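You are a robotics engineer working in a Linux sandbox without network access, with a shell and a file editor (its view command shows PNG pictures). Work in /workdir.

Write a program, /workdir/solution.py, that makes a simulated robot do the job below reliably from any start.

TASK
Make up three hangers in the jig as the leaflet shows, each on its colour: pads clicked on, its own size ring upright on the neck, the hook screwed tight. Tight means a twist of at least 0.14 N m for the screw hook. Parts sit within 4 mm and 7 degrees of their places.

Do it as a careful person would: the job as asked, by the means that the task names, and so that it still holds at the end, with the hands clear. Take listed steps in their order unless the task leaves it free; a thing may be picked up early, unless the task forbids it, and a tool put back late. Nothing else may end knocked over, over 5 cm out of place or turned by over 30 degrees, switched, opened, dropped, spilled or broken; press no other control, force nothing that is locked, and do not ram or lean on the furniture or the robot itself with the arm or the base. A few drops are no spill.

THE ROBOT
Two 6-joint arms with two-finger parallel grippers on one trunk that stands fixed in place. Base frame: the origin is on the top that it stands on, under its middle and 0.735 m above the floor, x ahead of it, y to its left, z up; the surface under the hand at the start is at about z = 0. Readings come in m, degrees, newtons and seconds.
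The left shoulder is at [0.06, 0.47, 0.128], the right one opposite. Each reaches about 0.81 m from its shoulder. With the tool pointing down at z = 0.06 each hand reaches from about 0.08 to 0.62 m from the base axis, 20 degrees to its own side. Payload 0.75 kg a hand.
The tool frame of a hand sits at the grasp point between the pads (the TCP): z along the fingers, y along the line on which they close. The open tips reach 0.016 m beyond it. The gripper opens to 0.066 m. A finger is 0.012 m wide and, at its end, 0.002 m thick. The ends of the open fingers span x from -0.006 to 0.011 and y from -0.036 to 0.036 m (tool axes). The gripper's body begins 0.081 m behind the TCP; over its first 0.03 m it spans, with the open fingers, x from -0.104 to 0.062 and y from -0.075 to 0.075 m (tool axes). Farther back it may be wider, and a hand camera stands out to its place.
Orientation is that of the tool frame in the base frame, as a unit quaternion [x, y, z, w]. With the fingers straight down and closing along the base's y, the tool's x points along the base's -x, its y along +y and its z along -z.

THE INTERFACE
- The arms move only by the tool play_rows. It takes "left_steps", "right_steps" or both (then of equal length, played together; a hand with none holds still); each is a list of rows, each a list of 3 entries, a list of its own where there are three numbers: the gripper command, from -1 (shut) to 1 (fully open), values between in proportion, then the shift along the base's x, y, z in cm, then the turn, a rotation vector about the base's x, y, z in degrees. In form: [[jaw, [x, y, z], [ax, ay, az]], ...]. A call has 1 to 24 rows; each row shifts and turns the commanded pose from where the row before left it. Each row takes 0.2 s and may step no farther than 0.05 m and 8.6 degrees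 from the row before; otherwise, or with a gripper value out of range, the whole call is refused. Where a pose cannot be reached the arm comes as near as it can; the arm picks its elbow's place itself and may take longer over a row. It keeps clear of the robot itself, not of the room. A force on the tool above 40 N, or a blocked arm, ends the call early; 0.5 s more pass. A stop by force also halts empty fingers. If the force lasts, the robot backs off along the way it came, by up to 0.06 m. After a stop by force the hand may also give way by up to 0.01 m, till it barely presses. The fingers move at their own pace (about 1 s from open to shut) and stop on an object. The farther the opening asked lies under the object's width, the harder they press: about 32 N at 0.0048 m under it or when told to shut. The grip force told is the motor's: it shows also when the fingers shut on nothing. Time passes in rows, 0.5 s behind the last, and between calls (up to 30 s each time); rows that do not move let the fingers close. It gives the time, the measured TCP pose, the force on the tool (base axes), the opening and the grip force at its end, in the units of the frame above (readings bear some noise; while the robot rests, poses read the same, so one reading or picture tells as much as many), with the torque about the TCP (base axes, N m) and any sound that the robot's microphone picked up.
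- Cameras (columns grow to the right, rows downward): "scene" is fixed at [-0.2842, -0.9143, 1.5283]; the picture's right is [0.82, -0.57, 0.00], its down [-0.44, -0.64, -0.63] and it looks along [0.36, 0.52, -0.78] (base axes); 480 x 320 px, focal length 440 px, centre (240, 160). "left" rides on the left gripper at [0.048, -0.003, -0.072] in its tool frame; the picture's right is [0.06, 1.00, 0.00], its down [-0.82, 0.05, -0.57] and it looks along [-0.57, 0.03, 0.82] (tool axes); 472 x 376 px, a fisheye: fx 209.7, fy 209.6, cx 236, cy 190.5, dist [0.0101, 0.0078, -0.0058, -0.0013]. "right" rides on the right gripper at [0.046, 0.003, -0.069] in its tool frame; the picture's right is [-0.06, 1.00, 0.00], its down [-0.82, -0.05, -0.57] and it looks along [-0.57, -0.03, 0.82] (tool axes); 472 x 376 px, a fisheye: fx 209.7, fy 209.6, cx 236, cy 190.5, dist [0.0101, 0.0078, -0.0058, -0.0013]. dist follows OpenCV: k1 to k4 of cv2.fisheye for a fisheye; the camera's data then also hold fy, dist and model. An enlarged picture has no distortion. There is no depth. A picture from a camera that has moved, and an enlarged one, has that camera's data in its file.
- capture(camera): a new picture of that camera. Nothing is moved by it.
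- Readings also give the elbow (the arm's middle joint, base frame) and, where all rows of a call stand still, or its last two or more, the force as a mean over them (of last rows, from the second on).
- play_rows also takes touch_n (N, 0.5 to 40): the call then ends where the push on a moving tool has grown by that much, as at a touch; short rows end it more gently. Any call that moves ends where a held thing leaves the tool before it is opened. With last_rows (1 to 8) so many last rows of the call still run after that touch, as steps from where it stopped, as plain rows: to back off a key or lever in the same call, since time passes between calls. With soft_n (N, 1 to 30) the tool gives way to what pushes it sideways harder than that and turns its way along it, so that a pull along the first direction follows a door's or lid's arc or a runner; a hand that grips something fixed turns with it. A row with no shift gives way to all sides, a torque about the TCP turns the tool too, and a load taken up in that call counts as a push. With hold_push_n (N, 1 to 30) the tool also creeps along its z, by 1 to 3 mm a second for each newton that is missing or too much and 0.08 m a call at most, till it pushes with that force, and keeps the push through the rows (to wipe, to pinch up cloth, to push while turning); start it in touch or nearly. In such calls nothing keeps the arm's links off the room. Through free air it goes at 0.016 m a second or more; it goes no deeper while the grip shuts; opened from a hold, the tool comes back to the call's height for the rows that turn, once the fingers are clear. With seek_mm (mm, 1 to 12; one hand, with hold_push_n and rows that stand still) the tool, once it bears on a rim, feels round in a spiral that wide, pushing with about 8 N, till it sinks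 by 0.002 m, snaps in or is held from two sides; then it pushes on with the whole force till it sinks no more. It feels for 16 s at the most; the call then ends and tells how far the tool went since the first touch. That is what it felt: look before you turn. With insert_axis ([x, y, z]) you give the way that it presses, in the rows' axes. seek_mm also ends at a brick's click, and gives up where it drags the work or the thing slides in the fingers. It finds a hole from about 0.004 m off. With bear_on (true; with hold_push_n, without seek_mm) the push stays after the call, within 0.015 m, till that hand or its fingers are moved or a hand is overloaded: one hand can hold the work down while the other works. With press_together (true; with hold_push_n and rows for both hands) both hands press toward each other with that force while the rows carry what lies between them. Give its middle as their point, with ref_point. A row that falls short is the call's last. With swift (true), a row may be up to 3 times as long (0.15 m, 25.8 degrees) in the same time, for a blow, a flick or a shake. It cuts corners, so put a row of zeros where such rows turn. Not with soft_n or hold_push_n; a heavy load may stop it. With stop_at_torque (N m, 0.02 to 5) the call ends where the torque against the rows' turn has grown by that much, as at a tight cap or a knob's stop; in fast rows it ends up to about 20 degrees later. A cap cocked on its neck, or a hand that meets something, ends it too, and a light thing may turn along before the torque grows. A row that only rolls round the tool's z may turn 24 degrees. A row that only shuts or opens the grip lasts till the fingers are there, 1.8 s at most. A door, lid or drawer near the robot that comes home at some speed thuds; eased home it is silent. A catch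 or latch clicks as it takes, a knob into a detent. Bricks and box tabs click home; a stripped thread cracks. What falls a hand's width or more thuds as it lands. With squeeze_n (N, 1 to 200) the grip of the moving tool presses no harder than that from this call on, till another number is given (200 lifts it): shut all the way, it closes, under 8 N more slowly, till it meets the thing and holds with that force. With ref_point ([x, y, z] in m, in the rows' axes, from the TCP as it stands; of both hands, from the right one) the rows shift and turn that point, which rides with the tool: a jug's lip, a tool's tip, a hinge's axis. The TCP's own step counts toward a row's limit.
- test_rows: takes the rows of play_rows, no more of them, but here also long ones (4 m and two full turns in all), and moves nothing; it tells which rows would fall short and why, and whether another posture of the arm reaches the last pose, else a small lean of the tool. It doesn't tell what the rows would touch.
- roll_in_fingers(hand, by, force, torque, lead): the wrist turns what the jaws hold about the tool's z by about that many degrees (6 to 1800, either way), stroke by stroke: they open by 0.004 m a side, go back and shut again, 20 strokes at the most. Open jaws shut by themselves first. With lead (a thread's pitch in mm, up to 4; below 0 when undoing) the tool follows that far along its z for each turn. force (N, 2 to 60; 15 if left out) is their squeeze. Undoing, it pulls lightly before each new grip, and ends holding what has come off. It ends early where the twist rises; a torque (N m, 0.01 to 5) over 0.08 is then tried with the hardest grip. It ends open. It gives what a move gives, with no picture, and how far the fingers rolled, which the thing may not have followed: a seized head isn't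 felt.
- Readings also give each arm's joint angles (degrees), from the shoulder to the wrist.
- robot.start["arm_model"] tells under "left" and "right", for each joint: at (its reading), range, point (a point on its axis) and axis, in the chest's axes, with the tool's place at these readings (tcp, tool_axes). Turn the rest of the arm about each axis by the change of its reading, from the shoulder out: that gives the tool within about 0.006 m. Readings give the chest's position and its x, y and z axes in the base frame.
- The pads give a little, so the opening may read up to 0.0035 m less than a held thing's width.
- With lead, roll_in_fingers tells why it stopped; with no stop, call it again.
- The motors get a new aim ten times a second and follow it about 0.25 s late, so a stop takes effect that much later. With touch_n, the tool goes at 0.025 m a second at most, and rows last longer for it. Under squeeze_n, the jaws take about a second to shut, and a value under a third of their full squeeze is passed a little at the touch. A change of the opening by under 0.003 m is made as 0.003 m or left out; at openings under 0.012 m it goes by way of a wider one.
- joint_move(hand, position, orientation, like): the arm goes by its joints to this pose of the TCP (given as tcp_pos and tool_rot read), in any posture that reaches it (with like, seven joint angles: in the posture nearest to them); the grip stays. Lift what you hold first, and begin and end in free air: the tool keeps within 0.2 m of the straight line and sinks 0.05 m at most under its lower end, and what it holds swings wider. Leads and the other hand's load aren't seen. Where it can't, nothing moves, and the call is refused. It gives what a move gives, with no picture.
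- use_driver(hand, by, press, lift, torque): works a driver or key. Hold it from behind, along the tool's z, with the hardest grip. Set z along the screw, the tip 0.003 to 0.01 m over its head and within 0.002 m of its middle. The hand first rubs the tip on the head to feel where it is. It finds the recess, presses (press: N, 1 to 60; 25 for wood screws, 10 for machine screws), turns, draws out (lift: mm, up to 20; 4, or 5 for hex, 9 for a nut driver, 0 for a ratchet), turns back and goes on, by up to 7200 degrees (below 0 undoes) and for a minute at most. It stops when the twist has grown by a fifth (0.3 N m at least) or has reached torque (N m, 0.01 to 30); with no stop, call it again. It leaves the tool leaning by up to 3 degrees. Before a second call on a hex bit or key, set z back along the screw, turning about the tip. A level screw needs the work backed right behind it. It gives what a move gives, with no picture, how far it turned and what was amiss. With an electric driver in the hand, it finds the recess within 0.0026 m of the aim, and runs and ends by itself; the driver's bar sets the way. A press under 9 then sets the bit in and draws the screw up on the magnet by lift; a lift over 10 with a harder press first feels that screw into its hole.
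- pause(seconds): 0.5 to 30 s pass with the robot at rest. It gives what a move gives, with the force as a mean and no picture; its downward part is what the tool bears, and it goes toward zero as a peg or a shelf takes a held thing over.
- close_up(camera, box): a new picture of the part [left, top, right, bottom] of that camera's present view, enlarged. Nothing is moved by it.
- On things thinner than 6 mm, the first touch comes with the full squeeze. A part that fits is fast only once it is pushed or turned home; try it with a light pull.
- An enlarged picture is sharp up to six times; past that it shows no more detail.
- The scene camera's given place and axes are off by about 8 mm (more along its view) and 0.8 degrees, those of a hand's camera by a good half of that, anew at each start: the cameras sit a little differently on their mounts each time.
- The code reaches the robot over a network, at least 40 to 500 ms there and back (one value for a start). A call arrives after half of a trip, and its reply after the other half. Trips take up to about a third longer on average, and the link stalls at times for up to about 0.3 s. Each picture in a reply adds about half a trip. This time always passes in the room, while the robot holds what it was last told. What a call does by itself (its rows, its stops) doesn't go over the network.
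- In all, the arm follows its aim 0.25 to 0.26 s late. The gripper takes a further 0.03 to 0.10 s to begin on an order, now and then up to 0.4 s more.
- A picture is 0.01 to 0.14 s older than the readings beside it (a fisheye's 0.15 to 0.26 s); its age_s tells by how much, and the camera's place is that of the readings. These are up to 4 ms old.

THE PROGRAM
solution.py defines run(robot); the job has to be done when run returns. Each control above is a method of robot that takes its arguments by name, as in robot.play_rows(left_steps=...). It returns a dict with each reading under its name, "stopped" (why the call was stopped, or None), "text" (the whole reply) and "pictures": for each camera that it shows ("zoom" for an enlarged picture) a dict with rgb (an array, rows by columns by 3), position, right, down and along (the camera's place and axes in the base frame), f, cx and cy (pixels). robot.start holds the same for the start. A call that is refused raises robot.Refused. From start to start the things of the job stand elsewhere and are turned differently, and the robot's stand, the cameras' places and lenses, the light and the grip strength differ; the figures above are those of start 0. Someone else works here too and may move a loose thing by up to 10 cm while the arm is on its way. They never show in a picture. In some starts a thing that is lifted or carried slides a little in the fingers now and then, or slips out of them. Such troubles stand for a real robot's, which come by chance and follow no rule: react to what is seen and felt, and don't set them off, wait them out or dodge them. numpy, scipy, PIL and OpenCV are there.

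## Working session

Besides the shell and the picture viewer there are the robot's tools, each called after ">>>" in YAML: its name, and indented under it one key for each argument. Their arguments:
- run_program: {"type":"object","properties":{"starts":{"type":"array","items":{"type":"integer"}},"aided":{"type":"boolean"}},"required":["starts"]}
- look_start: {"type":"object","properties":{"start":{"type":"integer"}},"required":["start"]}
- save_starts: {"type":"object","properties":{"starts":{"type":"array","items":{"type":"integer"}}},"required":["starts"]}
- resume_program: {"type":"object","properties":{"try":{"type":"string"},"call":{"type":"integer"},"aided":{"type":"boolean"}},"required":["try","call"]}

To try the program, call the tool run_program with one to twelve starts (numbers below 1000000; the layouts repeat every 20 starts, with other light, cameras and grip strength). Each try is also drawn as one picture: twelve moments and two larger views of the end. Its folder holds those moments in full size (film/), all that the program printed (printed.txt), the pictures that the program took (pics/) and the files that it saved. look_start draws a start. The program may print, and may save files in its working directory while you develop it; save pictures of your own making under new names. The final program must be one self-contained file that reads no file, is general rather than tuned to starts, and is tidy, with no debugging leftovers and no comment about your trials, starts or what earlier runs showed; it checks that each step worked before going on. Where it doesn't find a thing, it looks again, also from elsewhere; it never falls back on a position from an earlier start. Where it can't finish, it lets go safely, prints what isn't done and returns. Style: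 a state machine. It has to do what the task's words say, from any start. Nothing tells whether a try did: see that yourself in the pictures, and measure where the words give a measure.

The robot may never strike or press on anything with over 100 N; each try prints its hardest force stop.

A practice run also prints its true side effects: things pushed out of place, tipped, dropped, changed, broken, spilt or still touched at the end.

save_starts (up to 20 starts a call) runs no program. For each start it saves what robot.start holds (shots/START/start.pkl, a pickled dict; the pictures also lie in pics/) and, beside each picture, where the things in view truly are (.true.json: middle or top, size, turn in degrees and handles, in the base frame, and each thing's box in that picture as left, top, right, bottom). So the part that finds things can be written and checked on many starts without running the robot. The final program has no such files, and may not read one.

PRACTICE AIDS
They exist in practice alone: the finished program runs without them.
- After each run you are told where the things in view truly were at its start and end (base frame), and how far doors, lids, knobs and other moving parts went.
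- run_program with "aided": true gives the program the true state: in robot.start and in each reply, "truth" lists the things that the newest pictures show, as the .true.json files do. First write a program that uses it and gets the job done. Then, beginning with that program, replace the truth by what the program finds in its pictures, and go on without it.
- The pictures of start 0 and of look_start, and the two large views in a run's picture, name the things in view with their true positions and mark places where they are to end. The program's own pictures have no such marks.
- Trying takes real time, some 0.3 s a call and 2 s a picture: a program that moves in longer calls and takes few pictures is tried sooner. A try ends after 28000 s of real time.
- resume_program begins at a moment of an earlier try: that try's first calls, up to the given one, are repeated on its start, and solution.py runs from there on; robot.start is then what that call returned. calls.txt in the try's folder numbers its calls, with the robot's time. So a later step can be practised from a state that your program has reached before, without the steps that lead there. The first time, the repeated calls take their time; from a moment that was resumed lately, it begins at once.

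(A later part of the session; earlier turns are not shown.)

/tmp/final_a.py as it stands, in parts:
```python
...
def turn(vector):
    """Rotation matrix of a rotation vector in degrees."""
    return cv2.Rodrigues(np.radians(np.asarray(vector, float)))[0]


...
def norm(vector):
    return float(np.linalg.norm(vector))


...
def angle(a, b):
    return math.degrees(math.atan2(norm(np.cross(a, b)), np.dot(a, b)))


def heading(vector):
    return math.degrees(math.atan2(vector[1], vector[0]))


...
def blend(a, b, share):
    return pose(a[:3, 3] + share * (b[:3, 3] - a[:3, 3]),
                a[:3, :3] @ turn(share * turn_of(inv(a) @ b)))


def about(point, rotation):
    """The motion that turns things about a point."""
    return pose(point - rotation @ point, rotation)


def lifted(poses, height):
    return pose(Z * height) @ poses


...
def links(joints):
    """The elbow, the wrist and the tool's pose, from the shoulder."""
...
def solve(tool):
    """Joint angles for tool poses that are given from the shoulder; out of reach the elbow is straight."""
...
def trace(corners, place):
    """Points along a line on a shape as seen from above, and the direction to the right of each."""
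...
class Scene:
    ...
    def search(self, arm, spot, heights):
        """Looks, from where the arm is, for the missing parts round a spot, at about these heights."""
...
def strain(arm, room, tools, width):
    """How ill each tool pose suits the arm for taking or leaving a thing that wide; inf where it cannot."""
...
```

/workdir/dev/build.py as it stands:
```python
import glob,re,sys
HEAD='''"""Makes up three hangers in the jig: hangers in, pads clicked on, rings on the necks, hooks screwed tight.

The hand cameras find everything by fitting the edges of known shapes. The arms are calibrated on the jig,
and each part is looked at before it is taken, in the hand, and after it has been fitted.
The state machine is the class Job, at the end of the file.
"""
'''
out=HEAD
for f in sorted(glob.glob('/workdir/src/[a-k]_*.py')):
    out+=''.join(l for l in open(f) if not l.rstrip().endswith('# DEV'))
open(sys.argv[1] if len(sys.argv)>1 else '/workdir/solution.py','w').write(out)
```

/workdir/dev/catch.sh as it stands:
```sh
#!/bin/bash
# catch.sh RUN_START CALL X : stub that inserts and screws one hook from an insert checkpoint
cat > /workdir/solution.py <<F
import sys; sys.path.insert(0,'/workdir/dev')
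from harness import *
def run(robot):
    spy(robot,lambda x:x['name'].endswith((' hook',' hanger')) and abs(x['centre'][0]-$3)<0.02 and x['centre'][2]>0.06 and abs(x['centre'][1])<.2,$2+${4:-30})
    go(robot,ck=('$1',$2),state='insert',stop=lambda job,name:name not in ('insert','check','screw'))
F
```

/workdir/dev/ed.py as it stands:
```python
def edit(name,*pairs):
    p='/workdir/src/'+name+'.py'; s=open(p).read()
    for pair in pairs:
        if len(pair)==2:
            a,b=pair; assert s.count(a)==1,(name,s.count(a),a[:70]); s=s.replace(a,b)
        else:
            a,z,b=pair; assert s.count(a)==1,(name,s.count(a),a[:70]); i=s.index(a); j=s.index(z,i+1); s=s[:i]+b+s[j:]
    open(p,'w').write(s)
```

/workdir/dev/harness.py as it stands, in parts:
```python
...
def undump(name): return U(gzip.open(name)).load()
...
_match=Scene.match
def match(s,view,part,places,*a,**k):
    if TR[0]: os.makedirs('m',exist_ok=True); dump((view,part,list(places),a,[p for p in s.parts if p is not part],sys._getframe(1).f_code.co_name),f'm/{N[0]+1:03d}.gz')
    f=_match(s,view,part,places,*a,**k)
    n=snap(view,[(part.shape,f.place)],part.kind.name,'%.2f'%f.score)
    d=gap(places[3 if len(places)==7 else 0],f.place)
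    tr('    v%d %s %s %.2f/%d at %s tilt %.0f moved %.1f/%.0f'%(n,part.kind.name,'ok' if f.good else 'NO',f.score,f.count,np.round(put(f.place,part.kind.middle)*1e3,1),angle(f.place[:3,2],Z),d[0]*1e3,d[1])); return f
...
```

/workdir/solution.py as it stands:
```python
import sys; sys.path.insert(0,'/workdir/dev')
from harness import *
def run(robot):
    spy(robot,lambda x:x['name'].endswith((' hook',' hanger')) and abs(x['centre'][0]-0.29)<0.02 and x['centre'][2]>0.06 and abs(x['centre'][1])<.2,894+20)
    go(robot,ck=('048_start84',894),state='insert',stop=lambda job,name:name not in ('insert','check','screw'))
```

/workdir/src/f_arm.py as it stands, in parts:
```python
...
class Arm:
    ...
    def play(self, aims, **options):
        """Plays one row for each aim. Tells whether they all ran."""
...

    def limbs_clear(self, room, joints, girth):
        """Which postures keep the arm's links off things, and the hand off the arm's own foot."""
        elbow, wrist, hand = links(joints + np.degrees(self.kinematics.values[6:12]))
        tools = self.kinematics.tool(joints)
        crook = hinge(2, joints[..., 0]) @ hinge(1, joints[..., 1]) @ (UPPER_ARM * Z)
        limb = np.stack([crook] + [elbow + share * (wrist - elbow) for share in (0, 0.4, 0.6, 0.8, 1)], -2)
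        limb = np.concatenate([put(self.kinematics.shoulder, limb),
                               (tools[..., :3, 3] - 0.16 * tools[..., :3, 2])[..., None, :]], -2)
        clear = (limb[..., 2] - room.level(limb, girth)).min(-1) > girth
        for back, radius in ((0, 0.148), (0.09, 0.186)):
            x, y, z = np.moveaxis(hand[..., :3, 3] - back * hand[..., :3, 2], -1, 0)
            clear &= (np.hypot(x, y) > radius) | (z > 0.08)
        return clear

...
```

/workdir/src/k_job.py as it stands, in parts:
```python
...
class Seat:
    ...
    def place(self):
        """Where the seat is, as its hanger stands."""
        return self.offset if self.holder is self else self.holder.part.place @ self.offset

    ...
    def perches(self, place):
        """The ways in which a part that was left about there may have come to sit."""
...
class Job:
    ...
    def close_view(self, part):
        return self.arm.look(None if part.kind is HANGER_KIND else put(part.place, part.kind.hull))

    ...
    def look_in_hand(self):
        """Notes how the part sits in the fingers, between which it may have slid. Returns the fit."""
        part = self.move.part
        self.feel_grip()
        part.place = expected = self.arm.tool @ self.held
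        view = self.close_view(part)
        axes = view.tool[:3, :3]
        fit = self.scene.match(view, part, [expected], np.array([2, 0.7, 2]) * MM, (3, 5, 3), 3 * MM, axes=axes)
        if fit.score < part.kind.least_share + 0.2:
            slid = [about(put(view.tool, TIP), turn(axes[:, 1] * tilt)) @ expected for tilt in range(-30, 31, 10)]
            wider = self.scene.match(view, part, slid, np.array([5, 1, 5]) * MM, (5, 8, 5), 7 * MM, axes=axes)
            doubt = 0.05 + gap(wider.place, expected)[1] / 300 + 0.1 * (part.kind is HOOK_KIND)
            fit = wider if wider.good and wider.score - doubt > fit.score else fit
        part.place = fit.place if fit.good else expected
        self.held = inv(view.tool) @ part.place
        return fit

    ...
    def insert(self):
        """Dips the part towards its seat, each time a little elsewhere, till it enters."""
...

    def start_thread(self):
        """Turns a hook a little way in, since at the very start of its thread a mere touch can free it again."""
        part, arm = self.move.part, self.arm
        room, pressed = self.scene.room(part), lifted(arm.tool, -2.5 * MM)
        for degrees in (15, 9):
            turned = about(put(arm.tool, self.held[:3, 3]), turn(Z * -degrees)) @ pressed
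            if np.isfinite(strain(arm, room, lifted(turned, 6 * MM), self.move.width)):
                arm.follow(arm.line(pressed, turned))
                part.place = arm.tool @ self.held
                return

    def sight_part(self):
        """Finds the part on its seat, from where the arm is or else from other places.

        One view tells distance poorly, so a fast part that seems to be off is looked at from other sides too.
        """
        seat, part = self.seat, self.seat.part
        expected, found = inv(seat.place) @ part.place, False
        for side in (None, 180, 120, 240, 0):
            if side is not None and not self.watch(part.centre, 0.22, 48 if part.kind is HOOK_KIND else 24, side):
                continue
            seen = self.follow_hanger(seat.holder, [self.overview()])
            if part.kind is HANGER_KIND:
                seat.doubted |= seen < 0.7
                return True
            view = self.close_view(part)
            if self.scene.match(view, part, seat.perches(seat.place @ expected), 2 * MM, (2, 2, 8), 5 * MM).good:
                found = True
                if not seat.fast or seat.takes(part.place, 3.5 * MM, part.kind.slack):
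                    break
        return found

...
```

```bash
cd /workdir && d=$(ls -d runs/*_start84 | tail -1); echo $d; head -26 $d/trace.txt | cut -c1-200
```

```text
runs/075_start84
894 t1471 insert
    v1 hook ok 0.47/241 at [-78.5  -0.4 178.1] tilt 3 moved 0.8/3
    v2 hook ok 0.45/243 at [-78.6  -0.5 178.1] tilt 3 moved 0.6/4
    v3 follow 0.90 [-79.4   0.1  31. ] lean 0.1
      spy 897 [-94.8   5.6 144.2] q6 43 [0.0, -0.7, 3.1] [0.02, -0.03, 0.11] w18.4 yellow hanger [292.  90.  75.] y-90.0 t0 | screw hook [291.  91. 175.] y89.0 t3
      spy 898 [-91.6   4.9 129.9] q6 37 [-0.7, 0.4, 10.9] [0.03, 0.02, -0.09] w18.4 yellow hanger [292.  90.  75.] y-90.0 t1 | screw hook [296.  89. 162.] y89.0 t6
    peck [ 1.6 -1.1 11.4] [-0.7, 0.4, 10.9] 0.0184
      spy 899 [-94.    4.9 150.3] q6 44 [-0.4, -0.7, -4.4] [-0.01, -0.14, 0.06] w18.4 yellow hanger [291.  90.  75.] y-90.0 t0 | screw hook [294.  88. 182.] y89.0 t8
    v4 hook ok 0.46/247 at [-77.9  -1.9 174.3] tilt 7 moved 0.6/7
    v5 hook ok 0.49/246 at [-77.9  -1.8 174.4] tilt 8 moved 0.8/7
    v6 follow 0.91 [-79.6  -0.2  31. ] lean 0.1
      spy 903 [-92.4   5.5 142. ] q6 37 [-0.3, -1.3, 3.4] [0.04, 0.15, -0.01] w18.4 yellow hanger [291.  90.  75.] y-90.0 t0 | screw hook [292.  90. 175.] y91.0 t1
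      spy 904 [-94.5   5.1 123.1] q6 32 [0.8, -0.7, 5.8] [0.03, 0.1, 0.01] w18.4 yellow hanger [291.  90.  75.] y-90.0 t1 | screw hook [289.  90. 156.] y91.0 t1
    peck [-1.4 -0.   6.1] [0.8, -0.7, 5.8] 0.0184
    v7 hook ok 0.56/240 at [-81.6  -0.3 149.1] tilt 1 moved 0.4/1
    v8 hook ok 0.58/237 at [-81.6  -0.3 149. ] tilt 1 moved 0.4/1
    peck [-1.7 -0.1  5.9] [0.8, -0.7, 5.8] 0.0184
      spy 906 [-91.5   8.6 122.7] q6 22 [1.1, -2.1, 1.5] [0.18, 0.16, 0.11] w18.2 yellow hanger [291.  90.  75.] y-90.0 t0 | screw hook [290.  90. 156.] y76.0 t1
      spy 907 [-92.4   8.6 120.8] q6 22 [0.3, -1.8, -1.5] [-0.07, -0.14, 0.03] w30.3 yellow hanger [292.  90.  75.] y-90.0 t0 | screw hook [291.  90. 156.] y76.0 t0
      spy 908 [-118.5   29.2  123.5] q6 23 [1.8, -4.3, -3.9] [0.07, 0.11, -0.09] w30.3 yellow hanger [292.  90.  75.] y-90.0 t0 | screw hook [291.  90. 156.] y76.0 t0
908 t1490 check
    v9 follow 0.76 [-79.6   0.4  31. ] lean 0.1
    v10 hook ok 0.57/261 at [-80.    0.4 149.1] tilt 7 moved 3.6/31
910 t1490 screw
      spy 912 [-34.3  95.8 252.4] q6 -55 [-2.6, 5.3, -1.6] [-0.05, -0.07, -0.1] w25.3 yellow hanger [292.  90.  75.] y-90.0 t0 | screw hook [291.  90. 156.] y76.0 t0
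      spy 913 [-77.9   0.2 234.7] q6 -103 [-4.9, 6.1, -3.8] [-0.14, -0.09, -0.01] w25.3 yellow hanger [292.  90.  75.] y-90.0 t0 | screw hook [291.  90. 156.] y76.0 t0
```

```bash
cd /workdir && grep -n "def match" -A48 src/i_find.py; grep -n "class Fit" -A75 src/b_vision.py; sed -n 26,44p runs/075_start84/trace.txt | cut -c1-200
```

```text
35:    def matches(self, field, patterns, least, allowed=True):
36-        """Where a field of complex values agrees with one of the patterns: the spot and the pattern."""
37-        spectrum = np.fft.fft2((field * self.clear).astype(np.complex64))
38-        scores = []
39-        for points, values in patterns:
40-            kernel = np.zeros(field.shape, np.complex64)
41-            np.add.at(kernel, tuple(np.rint(points / CELL).astype(int).T[::-1]), values / len(values))
42-            scores.append(np.fft.ifft2(spectrum * np.fft.fft2(kernel).conj()).real)
43-        best = np.max(scores, 0)
44-        peaks = np.argwhere((best == cv2.dilate(best, np.ones((21, 21)))) & (best > least) & self.clear & allowed)
45-        peaks = sorted(map(tuple, peaks), key=lambda peak: -best[peak])[:8]
46-        return [(self.points[peak], int(np.argmax([score[peak] for score in scores]))) for peak in peaks]
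47-
48-    def pads(self):
49-        """Pale patches of a pad's outline: their spots, each with the ways the pad may be turned."""
50-        yaws = range(0, 180, 15)
51-        patterns = [trace(pad_plan()[[*range(40), 0]], spin(Z * yaw)) for yaw in yaws]
52-        slopes = gradient(tint(self.rgb, PALE))
53-        red, _, blue = np.moveaxis(cv2.blur(self.rgb, (13, 13)), -1, 0)
54-        cream = (red > 0.95 * blue) & (red < 1.6 * blue) & (blue > 1.12 * np.median(blue[self.clear]))
55-        return [(spot, [turn(Z * yaws[n]) @ rest[:3, :3] for rest in PAD_KIND.rests])
56-                for spot, n in self.matches(blurred(-slopes / (np.abs(slopes) + 0.02), 1), patterns, 0.33, cream)]
57-
58-    def hooks(self):
59-        """Thin lines of a hook's form: their spots, each with the way the hook is turned."""
60-        turns = [turn(Z * yaw) @ rest[:3, :3] for rest in HOOK_KIND.rests for yaw in range(0, 360, 8)]
61-        patterns = []
62-        for rotation in turns:
63-            place = pose(rotation=rotation) @ pose(-HOOK_KIND.middle)
64-            lines = trace(np.vstack([-Z * STUB, wire_path()]), place), trace([(-10, 0, 1.5), (10, 0, 1.5)], place)
65-            points, rights = map(np.concatenate, zip(*lines))
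66-            patterns.append((points, rights ** 2))
67-        shade = (100 * np.log((self.rgb[..., 2] + 22) / 22)).astype(np.uint8)
68-        slopes = gradient((shade - cv2.medianBlur(shade, 11).astype(np.float32)) / 100) ** 2
69-        field = blurred(slopes, 1.2) / (blurred(np.abs(slopes), 1.2).real + 0.003)
70-        return [(spot, [turns[n]]) for spot, n in self.matches(field, patterns, 0.44)]
71-
72-
73-def blurred(field, sigma):
74-    real, imaginary = (cv2.GaussianBlur(np.float32(part), (0, 0), sigma) for part in (field.real, field.imag))
75-    return real + 1j * imaginary
76-
77-
78-def gradient(image):
79-    image = cv2.GaussianBlur(image, (0, 0), 0.6)
80-    return (cv2.Sobel(image, cv2.CV_32F, 1, 0) + 1j * cv2.Sobel(image, cv2.CV_32F, 0, 1)) / 4
81-
82-
83-def trace(corners, place):
--
188:    def match(self, view, part, places, shift, tilt, reach, loose=False, axes=None):
189-        """Fits a part from each of the poses, and moves it to the best fit if that is good.
190-
191-        shift (m) and tilt (degrees) are the doubt of the poses, in the given axes or the world's;
192-        reach (m) is the width of the search.
193-        A loose part is expected to be at rest on what stands below. A pad has the same outline
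194-        either way up, so of its poses the one that accounts for more edges is preferred.
195-        """
196-        kind = part.kind
197-        scale = view.focal[0] / norm(put(places[0], kind.middle) - view.frame[:3, 3])
198-        reaches = [max(reach * scale / 2 ** n, 3) for n in range(5) if n < 3 or reach * scale / 2 ** n > 2]
199-        spread = np.concatenate([np.broadcast_to(shift, 3), np.broadcast_to(tilt, 3)])
200-        near = [(other.shape, other.place) for other in self.parts
201-                if other is not part and norm(other.centre - places[0][:3, 3]) < 0.2]
202-
203-        def fitted(place, reaches, pitch=5, spread=spread):
204-            pivot = pose(put(place, kind.middle), axes)
205-            fit = Fit([view], [(part.shape, inv(pivot) @ place)], pivot, spread, reaches, near, pitch=pitch)
206-            fit.place = tidy(fit.motion @ place)
207-            fit.score = fit.share if fit.count < 25 or kind is not HOOK_KIND else hook_score(fit, scale)
208-            fit.good = fit.score > kind.least_share and fit.count > 24
209-            fit.rank = fit.score + 0.3 * math.log(fit.count + 1) * (loose and kind is PAD_KIND and fit.good)
210-            return fit
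211-
212-        if len(places) > 3:
213-            rough = sorted((fitted(place, reaches[:3], 12) for place in places), key=lambda fit: -fit.rank)
214-            places, reaches = [fit.place for fit in rough[:3]], reaches[1:]
215-        fit = max((fitted(place, reaches) for place in places), key=lambda fit: fit.rank)
216-        if loose and kind is not HANGER_KIND:
217-            places = [self.resting(view, kind, fit.place[:3, :3], put(fit.place, kind.middle), support)
218-                      for support in self.supports]
219-            level = np.array([2 * MM, 2 * MM, 0.15 * MM, 0.4, 0.4, 6])
220-            rested = max((fitted(place, reaches[-3:], spread=level) for place in places), key=lambda fit: fit.score)
221-            fit = rested if rested.score > fit.score - 0.08 else fit
222-        fit.view, fit.scale = view, scale
223-        if fit.good:
224-            part.place, part.seen_from = fit.place, view.frame[:3, 3]
225-        return fit
226-
227-    def confirm(self, view, part):
228-        """Finds a loose part again, whose distance the last view may have misjudged. Tells whether it is there."""
229-        kind, places, sight = part.kind, [part.place], unit(part.centre - part.seen_from)
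230-        if kind is PAD_KIND and abs(part.place[2, 2]) > 0.8:
231-            places.append(part.place @ about(kind.middle, turn(X * 180)))
232-        fit = self.match(view, part, places, 3 * MM, 6, 5 * MM, True)
233-        if fit.score < kind.least_share + 0.15:
234-            places = [pose(sight * depth * MM) @ places[0] for depth in (-15, -10, -5, 5, 10, 15)]
235-            deeper = self.match(view, part, places, 3 * MM, 6, 5 * MM, True)
236-            fit = deeper if deeper.score > max(fit.score + 0.08, kind.least_share + 0.08) else fit
163:class Fit:
164-    """Moves a pivot, and the shapes that ride on it, till their edges lie on those in the views.
165-
166-    spread holds the doubt of the first guess, along (m) and about (degrees) the pivot's axes.
167-    reaches are the widths of the search in pixels, one for each round. parts lists the shapes
168-    with their poses on the pivot, or gives that list for a view.
169-    """
170-
171-    def __init__(self, views, parts, pivot, spread, reaches, others=(), only=None, pitch=5.0):
172-        sigma = np.concatenate([spread[:3], np.radians(spread[3:])])
173-        self.pivot = pivot = tidy(pivot)
174-        for reach in reaches:
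175-            self.outlines = []
176-            for view in views:
177-                riders = parts(view) if callable(parts) else parts
178-                placed = [(shape, self.pivot @ place) for shape, place in riders]
179-                for n, (shape, place) in enumerate(placed):
180-                    rest = [*placed[:n], *placed[n + 1:], *others]
181-                    outline = Outline(view, shape, place, rest, pitch, only)
182-                    outline.find(reach)
183-                    outline.riding = put(riders[n][1], outline.local)
184-                    self.outlines.append(outline)
185-            self.count = sum(len(outline.pixels) for outline in self.outlines)
186-            self.share, self.doubt = 0.0, np.diag(sigma ** 2)
187-            self.misses = np.full(self.count, np.inf)
188-            if self.count < 8:
189-                break
190-            self.settle(pivot, sigma, reach)
191-        self.motion = self.pivot @ inv(pivot)
192-
193-    def shifts(self, pivot):
194-        return np.concatenate([((o.view.pixels(put(pivot, o.riding)) - o.pixels) * o.across).sum(1)
195-                               for o in self.outlines])
196-
197-    def settle(self, start, sigma, reach):
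198-        offsets = np.concatenate([outline.offsets for outline in self.outlines])
199-        strengths = np.concatenate([outline.strengths for outline in self.outlines])
200-        origin = self.pivot
201-        slope = np.column_stack([self.shifts(origin @ nudge(step)) for step in np.eye(6) * 1e-5]) * 1e5
202-        moved = inv(start) @ origin
203-        before = np.concatenate([moved[:3, 3], np.radians(turn_of(moved))])
204-        change = np.zeros(6)
205-        for width in np.geomspace(max(reach / 2, 1), max(reach / 10, 0.6), 10):
206-            miss = offsets - (slope @ change)[:, None]
207-            weight = strengths * np.exp(-0.5 * (miss / width) ** 2)
208-            weight /= weight.sum(1, keepdims=True) + 0.1
209-            scale = 1 / (4 * width ** 2)
210-            normal = scale * (slope.T * weight.sum(1)) @ slope + np.diag(sigma ** -2.0)
211-            pull = scale * slope.T @ (weight * miss).sum(1) - (before + change) / sigma ** 2
212-            change += np.linalg.solve(normal, pull)
213-        self.pivot = origin @ nudge(change)
214-        self.doubt = np.linalg.inv(normal)
215-        self.misses = np.where(strengths > 0.25, np.abs(miss), np.inf).min(1)
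216-        self.share = float(np.mean(self.misses < max(1.5, reach / 5)))
      spy 913 [-77.9   0.2 234.7] q6 -103 [-4.9, 6.1, -3.8] [-0.14, -0.09, -0.01] w25.3 yellow hanger [292.  90.  75.] y-90.0 t0 | screw hook [291.  90. 156.] y76.0 t0
    v11 follow 0.63 [-79.  -0.  31.] lean 0.2
    twist -103>85 False 0.0049
    twist -100>88 False 0.0049
    twist -98>90 False 0.0048
    twist -95>94 False 0.0054
    twist -92>96 False 0.0048
    twist -89>99 False 0.0049
    twist -87>102 False 0.0044
    twist -83>105 False 0.0049
    twist -80>108 False 0.0054
    twist -78>110 False 0.0048
    twist -75>112 False 0.0049
    ! 996 stopped in row 21 (left hand): the torque grew by the amount asked; the commanded pose is now the measured one
    twist -73>103 True 0.007
STOP 1008
Not done: hook of the yellow hanger
END t1742 calls 1008 cpu 6 troubles 0
```

```bash
cd /workdir && for d in runs/048_* runs/054_*; do awk '/ check$/{c=1;next} /^[0-9]+ t[0-9]+ screw/{if(l)print FILENAME, l; l=""} /^[0-9]+ t/{c=0} c&&/ hook /{l=$0}' $d/trace.txt; done | awk '{n=split($NF,a,"/"); print a[2]}' | sort -n | tr '\n' ' '
```

```text
0 0 0 0 0 0 0 0 0 0 0 0 0 0 0 0 0 0 1 1 1 1 1 1 1 1 1 1 1 1 1 1 1 1 1 1 1 1 1 1 1 1 1 1 1 1 1 1 1 2 2 2 2 2 2 2 2 3 3 3 4 5 6 12 13 
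```

```bash
cd /workdir/dev && python3 - <<'E'
p='/workdir/src/k_job.py'; s=open(p).read()
a=s.index('    def start_thread(self'); b=s.index('    def sight_part(self):')
s=s[:a]+'''    def start_thread(self):
        """Turns a hook a little way in under pressure: at the very start of its thread a touch can free it again."""
        part, arm = self.move.part, self.arm
        room = self.scene.room(part)
        for degrees in (13, 8):
            motion = about(put(arm.tool, self.held[:3, 3]), turn(Z * -degrees))
            if np.isfinite(strain(arm, room, lifted(motion @ arm.tool, 3 * MM), self.move.width)):
                arm.swivel(motion)
                part.place = arm.tool @ self.held
                return

'''+s[b:]
s=s.replace('''            view = self.close_view(part)
            if self.scene.match(view, part, seat.perches(seat.place @ expected), 2 * MM, (2, 2, 8), 5 * MM).good:
''','''            if self.scene.match(self.close_view(part), part, seat.perches(seat.place @ expected), 2 * MM, (2, 2, 8),
                                5 * MM, favour=0.08 * (part.kind is HOOK_KIND)).good:
''')
open(p,'w').write(s)
p='/workdir/src/f_arm.py'; s=open(p).read()
s=s.replace('''    def limbs_clear(self''','''    def swivel(self, motion):
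        """Turns the aim by a small motion of the world, so that the tool goes on pressing as it does."""
        told = links(self.aim)[2]
        goal = told @ inv(self.tool) @ motion @ self.tool
        return self.play([solve(blend(told, goal, share)) for share in (0.2, 0.4, 0.6, 0.8, 1, 1)])

    def limbs_clear(self''',1)
open(p,'w').write(s)
from ed import edit
edit('i_find',
('loose=False, axes=None):','loose=False, axes=None, favour=0.0):'),
('''        reach (m) is the width of the search.
''','''        reach (m) is the width of the search; favour, by how much a fit that is turned from the first pose has to win.
'''),
('''        kind = part.kind
        scale = view.focal[0] / norm(put(places[0], kind.middle) - view.frame[:3, 3])''','''        kind, first = part.kind, places[0]
        scale = view.focal[0] / norm(put(first, kind.middle) - view.frame[:3, 3])'''),
('norm(other.centre - places[0][:3, 3]) < 0.2]','norm(other.centre - first[:3, 3]) < 0.2]'),
('''(loose and kind is PAD_KIND and fit.good)
''','''(loose and kind is PAD_KIND and fit.good)
            fit.rank -= favour * min(gap(fit.place, first)[1] / 15, 1)
'''))
E
cd /workdir; cat > /tmp/m.py <<'E'
import sys; sys.path.insert(0,'/workdir/dev')
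from harness import *
import re
for d in sorted(glob.glob('/workdir/runs/048*')+glob.glob('/workdir/runs/054*')+glob.glob('/workdir/runs/075*')):
    if not os.path.exists(d+'/trace.txt'): continue
    state=None; scene=None
    for l in open(d+'/trace.txt'):
        m=re.match(r'\d+ t\d+ (\w+)',l)
        if m: state=m[1]
        m=re.match(r'\s+v(\d+) hook .* moved [\d.]+/(\d+)',l)
        if m and state=='check' and int(m[2])>4:
            try: view,part,places,a,others,who=undump(f'{d}/m/{int(m[1]):03d}.gz')
            except Exception as e: continue
            scene=scene or undump(sorted(glob.glob(d+'/ck/*'))[1]).scene
            scene.parts=others; out=[]
            for fav in (0,0.08):
                f=_match(scene,view,part,places,*a,favour=fav) if False else harness._match(scene,view,part,places,*a,favour=fav) if False else sys.modules['harness']._match(scene,view,part,places,*a,favour=fav)
                out.append('%.2f yaw %.0f tilt %.0f'%(f.score,heading((inv(places[0])@f.place)[:3,0]),angle(f.place[:3,2],Z)))
            print(os.path.basename(d),m[1],out,flush=True)
E
timeout 570 python3 /tmp/m.py
```

```text
048_start74 175 ['0.53 yaw 10 tilt 0', '0.53 yaw 10 tilt 0']
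048_start75 136 ['0.55 yaw 13 tilt 1', '0.52 yaw -3 tilt 1']
048_start75 168 ['0.59 yaw -171 tilt 2', '0.57 yaw 9 tilt 2']
048_start76 140 ['0.44 yaw 16 tilt 0', '0.44 yaw 16 tilt 0']
048_start76 217 ['0.60 yaw 16 tilt 0', '0.60 yaw 16 tilt 0']
048_start77 176 ['0.46 yaw 13 tilt 0', '0.46 yaw 13 tilt 0']
048_start77 189 ['0.51 yaw 16 tilt 0', '0.51 yaw 16 tilt 0']
048_start78 152 ['0.50 yaw 14 tilt 1', '0.50 yaw 14 tilt 1']
048_start80 179 ['0.42 yaw 11 tilt 0', '0.42 yaw 11 tilt 0']
048_start80 190 ['0.52 yaw 5 tilt 0', '0.52 yaw 5 tilt 0']
048_start84 160 ['0.37 yaw 11 tilt 0', '0.37 yaw 11 tilt 0']
048_start84 162 ['0.43 yaw 11 tilt 1', '0.43 yaw 11 tilt 1']
048_start84 175 ['0.58 yaw 13 tilt 0', '0.58 yaw 13 tilt 0']
048_start85 149 ['0.49 yaw 12 tilt 0', '0.49 yaw 12 tilt 0']
048_start85 168 ['0.60 yaw 17 tilt 0', '0.60 yaw 17 tilt 0']
048_start85 190 ['0.60 yaw 12 tilt 0', '0.60 yaw 12 tilt 0']
048_start89 154 ['0.42 yaw 8 tilt 0', '0.42 yaw 8 tilt 0']
048_start89 178 ['0.56 yaw 11 tilt 0', '0.56 yaw 11 tilt 0']
048_start89 222 ['0.66 yaw 9 tilt 0', '0.66 yaw 9 tilt 0']
054_start81 154 ['0.75 yaw -6 tilt 1', '0.75 yaw -6 tilt 1']
054_start81 186 ['0.62 yaw 13 tilt 0', '0.62 yaw 13 tilt 0']
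054_start82 146 ['0.49 yaw 6 tilt 0', '0.49 yaw 6 tilt 0']
054_start82 168 ['0.56 yaw 7 tilt 0', '0.56 yaw 7 tilt 0']
054_start82 176 ['0.59 yaw 5 tilt 0', '0.59 yaw 5 tilt 0']
054_start82 180 ['0.56 yaw 12 tilt 0', '0.56 yaw 12 tilt 0']
054_start83 154 ['0.57 yaw 12 tilt 0', '0.57 yaw 12 tilt 0']
054_start83 167 ['0.46 yaw 7 tilt 1', '0.46 yaw 7 tilt 1']
054_start83 193 ['0.65 yaw 8 tilt 0', '0.65 yaw 8 tilt 0']
054_start86 165 ['0.49 yaw -12 tilt 1', '0.44 yaw -1 tilt 1']
054_start86 169 ['0.46 yaw 15 tilt 0', '0.50 yaw 13 tilt 1']
054_start86 182 ['0.49 yaw 6 tilt 0', '0.49 yaw 6 tilt 0']
054_start86 199 ['0.55 yaw 13 tilt 1', '0.55 yaw 13 tilt 1']
054_start87 163 ['0.53 yaw 7 tilt 0', '0.53 yaw 7 tilt 0']
054_start87 184 ['0.34 yaw 10 tilt 0', '0.34 yaw 10 tilt 0']
054_start87 186 ['0.38 yaw 9 tilt 0', '0.38 yaw 9 tilt 0']
054_start87 188 ['0.47 yaw 10 tilt 0', '0.47 yaw 10 tilt 0']
054_start87 209 ['0.63 yaw 17 tilt 0', '0.63 yaw 17 tilt 0']
054_start88 220 ['0.45 yaw 7 tilt 2', '0.45 yaw 7 tilt 2']
054_start88 232 ['0.52 yaw 7 tilt 0', '0.52 yaw 7 tilt 0']
054_start90 155 ['0.43 yaw 14 tilt 0', '0.43 yaw 14 tilt 0']
054_start90 200 ['0.60 yaw 6 tilt 0', '0.60 yaw 6 tilt 0']
054_start91 199 ['0.38 yaw 13 tilt 0', '0.38 yaw 13 tilt 0']
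054_start91 201 ['0.39 yaw 13 tilt 1', '0.39 yaw 13 tilt 1']
054_start91 203 ['0.49 yaw 12 tilt 0', '0.49 yaw 12 tilt 0']
054_start92 144 ['0.46 yaw 12 tilt 0', '0.42 yaw -3 tilt 3']
054_start92 172 ['0.52 yaw 5 tilt 0', '0.52 yaw 5 tilt 0']
054_start92 192 ['0.60 yaw 7 tilt 0', '0.60 yaw 7 tilt 0']
054_start93 139 ['0.51 yaw 14 tilt 0', '0.51 yaw 14 tilt 0']
054_start93 156 ['0.44 yaw 15 tilt 0', '0.44 yaw 15 tilt 0']
054_start96 172 ['0.53 yaw 16 tilt 0', '0.53 yaw 16 tilt 0']
054_start96 214 ['0.56 yaw 10 tilt 0', '0.58 yaw 10 tilt 0']
054_start96 230 ['0.59 yaw 13 tilt 0', '0.59 yaw 13 tilt 0']
054_start98 146 ['0.47 yaw 177 tilt 0', '0.47 yaw 177 tilt 0']
054_start98 159 ['0.51 yaw 14 tilt 0', '0.51 yaw 14 tilt 0']
054_start98 176 ['0.61 yaw 16 tilt 0', '0.61 yaw 16 tilt 0']
075_start84 10 ['0.57 yaw -30 tilt 7', '0.56 yaw 1 tilt 1']
```

```bash
cd /workdir && dev/catch.sh 048_start84 894 0.29 20
```

```text
(no output)
```

>>> resume_program:
  try: "048_start84"
  call: 894
  aided: true

```text
start 84: the program ran to its end; ended at 1731 s after 116 calls; force stops 0; side effects: none; picture: runs/076_start84/film.png
truly, at the start (base frame, m): yellow hanger middle [0.37, 0.367, 0.055], turned 0.0 degrees; yellow size ring middle [0.187, -0.194, 0.013], turned 91.0 degrees; red hanger middle [0.328, 0.509, 0.051], turned -149.0 degrees; red size ring middle [0.548, -0.216, 0.008], turned 162.0 degrees; blue hanger middle [0.37, 0.305, 0.055], turned 0.0 degrees; blue size ring middle [0.321, -0.246, 0.019], turned 100.0 degrees; screw hook middle [0.201, -0.045, 0.012], turned 163.0 degrees; shoulder pad middle [0.447, -0.131, 0.022], turned -52.0 degrees; shoulder pad middle [0.361, -0.136, 0.022], turned -18.0 degrees; screw hook middle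 [0.507, -0.334, 0.014], turned -57.0 degrees; shoulder pad middle [0.393, -0.319, 0.022], turned -51.0 degrees; shoulder pad middle [0.274, -0.12, 0.022], turned -94.0 degrees; screw hook middle [0.427, -0.247, 0.018], turned 169.0 degrees; shoulder pad middle [0.241, -0.286, 0.022], turned 73.0 degrees; shoulder pad middle [0.318, -0.339, 0.017], turned 30.0 degrees; hanger jig middle [0.37, 0.09, 0.027], turned -90.0 degrees
truly, at the end (base frame, m): yellow hanger middle [0.291, 0.089, 0.075], turned -90.0 degrees; yellow size ring middle [0.291, 0.089, 0.111], turned -89.0 degrees; red hanger middle [0.371, 0.09, 0.075], turned -90.0 degrees; red size ring middle [0.371, 0.089, 0.111], turned -142.0 degrees; blue hanger middle [0.451, 0.089, 0.075], turned 90.0 degrees; blue size ring middle [0.451, 0.089, 0.111], turned 25.0 degrees; screw hook middle [0.291, 0.089, 0.15], turned 89.0 degrees; shoulder pad middle [0.371, -0.024, 0.059], turned 90.0 degrees; shoulder pad middle [0.372, 0.204, 0.059], turned 90.0 degrees; screw hook middle [0.371, 0.09, 0.15], turned 89.0 degrees; shoulder pad middle [0.292, 0.203, 0.059], turned -90.0 degrees; shoulder pad middle [0.452, 0.203, 0.059], turned -90.0 degrees; screw hook middle [0.451, 0.089, 0.15], turned 87.0 degrees; shoulder pad middle [0.451, -0.025, 0.059], turned -90.0 degrees; shoulder pad middle [0.291, -0.025, 0.059], turned -90.0 degrees; hanger jig middle [0.371, 0.09, 0.027], turned -90.0 degrees
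```

```bash
cd /workdir && d=$(ls -d runs/*_start84 | tail -1); echo $d; grep -A8 "^    peck" $d/trace.txt | tail -12 | cut -c1-200; dev/catch.sh 048_start78 627 0.45 30
```

```text
runs/076_start84
    peck [0.9 0.  5.5] [-0.5, -0.3, 5.8] 0.0184
    v4 hook ok 0.57/237 at [-78.8   0.2 148.8] tilt 0 moved 0.6/1
    v5 hook ok 0.54/237 at [-78.8   0.2 148.8] tilt 0 moved 0.6/1
    peck [0.2 0.1 5.6] [-0.5, -0.3, 5.8] 0.0184
      spy 900 [-88.8   8.9 124.1] q6 28 [0.0, -1.6, 3.5] [-0.25, -0.12, 0.18] w18.4 yellow hanger [292.  90.  75.] y-90.0 t2 | screw hook [295.  90. 156.] y77.0 t2
      spy 901 [-88.9   9.  123.7] q6 28 [-0.3, 0.2, 0.1] [-0.05, -0.13, 0.02] w30.3 yellow hanger [291.  90.  75.] y-90.0 t0 | screw hook [291.  90. 156.] y77.0 t0
      spy 902 [-116.1   28.1  129.3] q6 30 [1.2, -4.7, -4.5] [0.03, 0.13, -0.09] w30.3 yellow hanger [291.  90.  75.] y-90.0 t0 | screw hook [291.  90. 156.] y77.0 t0
902 t1483 check
    v6 follow 0.89 [-79.9  -0.   31. ] lean 0.0
    v7 hook ok 0.47/260 at [-80.3   0.1 148.8] tilt 0 moved 0.7/0
904 t1483 screw
      spy 906 [-26.3  77.1 218.4] q6 -64 [-1.0, 4.9, -1.5] [-0.06, -0.04, -0.14] w25.3 yellow hanger [291.  90.  75.] y-90.0 t0 | screw hook [291.  90. 156.] y77.0 t0
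```

>>> resume_program:
  try: "048_start78"
  call: 627
  aided: true

```text
start 78: the program ran to its end; ended at 1033 s after 128 calls; force stops 0; side effects: none; picture: runs/077_start78/film.png
truly, at the start (base frame, m): yellow hanger middle [0.384, 0.415, 0.051], turned 171.0 degrees; yellow size ring middle [0.377, -0.334, 0.019], turned 104.0 degrees; red hanger middle [0.37, 0.329, 0.055], turned 0.0 degrees; red size ring middle [0.378, -0.236, 0.019], turned -94.0 degrees; blue hanger middle [0.35, 0.206, 0.055], turned 168.0 degrees; blue size ring middle [0.192, -0.226, 0.012], turned -26.0 degrees; screw hook middle [0.545, -0.298, 0.012], turned -45.0 degrees; shoulder pad middle [0.209, -0.013, 0.022], turned 130.0 degrees; shoulder pad middle [0.262, -0.445, 0.017], turned 157.0 degrees; screw hook middle [0.508, -0.438, 0.01], turned 122.0 degrees; shoulder pad middle [0.306, -0.367, 0.022], turned 46.0 degrees; shoulder pad middle [0.211, -0.287, 0.022], turned -16.0 degrees; screw hook middle [0.405, -0.432, 0.013], turned -35.0 degrees; shoulder pad middle [0.263, -0.221, 0.022], turned 111.0 degrees; shoulder pad middle [0.199, -0.375, 0.02], turned 23.0 degrees; hanger jig middle [0.37, -0.01, 0.027], turned -90.0 degrees
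truly, at the end (base frame, m): yellow hanger middle [0.291, -0.01, 0.075], turned 90.0 degrees; yellow size ring middle [0.291, -0.009, 0.111], turned -49.0 degrees; red hanger middle [0.371, -0.011, 0.075], turned 90.0 degrees; red size ring middle [0.371, -0.011, 0.111], turned -165.0 degrees; blue hanger middle [0.451, -0.01, 0.075], turned 90.0 degrees; blue size ring middle [0.45, -0.011, 0.111], turned -148.0 degrees; screw hook middle [0.546, -0.298, 0.012], turned -45.0 degrees; shoulder pad middle [0.451, 0.104, 0.059], turned 90.0 degrees; shoulder pad middle [0.291, -0.124, 0.059], turned 90.0 degrees; screw hook middle [0.508, -0.438, 0.01], turned 122.0 degrees; shoulder pad middle [0.371, 0.103, 0.059], turned -90.0 degrees; shoulder pad middle [0.291, 0.104, 0.059], turned -90.0 degrees; screw hook middle [0.451, -0.011, 0.15], turned 91.0 degrees; shoulder pad middle [0.45, -0.124, 0.059], turned -90.0 degrees; shoulder pad middle [0.371, -0.125, 0.059], turned -90.0 degrees; hanger jig middle [0.371, -0.01, 0.027], turned -90.0 degrees
```

```bash
cd /workdir && d=$(ls -d runs/*_start78 | tail -1); echo $d; grep -A8 "^    peck" $d/trace.txt | tail -12 | cut -c1-200
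```

```text
runs/077_start78
    peck [ 0.2 -0.6  6. ] [-1.0, -1.4, 5.5] 0.0183
    v7 hook ok 0.55/191 at [ 81.    1.1 148.9] tilt 3 moved 0.9/3
    v8 hook ok 0.55/188 at [ 81.    1.1 148.9] tilt 3 moved 0.9/3
    peck [-0.6 -0.3  5.7] [-1.0, -1.4, 5.5] 0.0183
      spy 639 [ 76.6   4.7 134.9] q6 -86 [1.2, -3.4, 6.6] [0.02, -0.09, 0.2] w18.3 blue hanger [453. -10.  75.] y90.0 t3 | screw hook [458. -10. 156.] y78.0 t3
      spy 640 [ 76.6   4.5 135.4] q6 -86 [-0.2, -0.7, 0.4] [-0.05, 0.0, 0.0] w30.2 blue hanger [451. -10.  75.] y90.0 t1 | screw hook [452. -10. 156.] y78.0 t1
      spy 641 [ 49.   16.7 151.4] q6 -87 [3.7, -6.7, -1.4] [-0.11, 0.03, -0.11] w30.2 blue hanger [449. -10.  75.] y90.0 t2 | screw hook [447. -10. 156.] y78.0 t2
641 t791 check
    v9 follow 0.87 [80.1  0.7 31. ] lean 0.2
    v10 hook ok 0.56/267 at [ 78.5   2.1 147.1] tilt 1 moved 2.9/9
643 t791 screw
      spy 645 [ 76.2   3.1 231.9] q6 -130 [-2.1, 2.9, 1.1] [0.14, 0.03, -0.01] w25.2 blue hanger [451. -10.  75.] y90.0 t0 | screw hook [451. -10. 156.] y78.0 t0
```

```bash
cd /workdir && python3 dev/build.py && cp solution.py old/final_b.py && awk 'length>120{print FILENAME": "FNR}' solution.py; python3 -m pyflakes solution.py 2>&1 | head; python3 -c "import ast;ast.parse(open('solution.py').read())"; grep -n "DEV\|open(" solution.py
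```

```text
python3.13: No module named pyflakes
```

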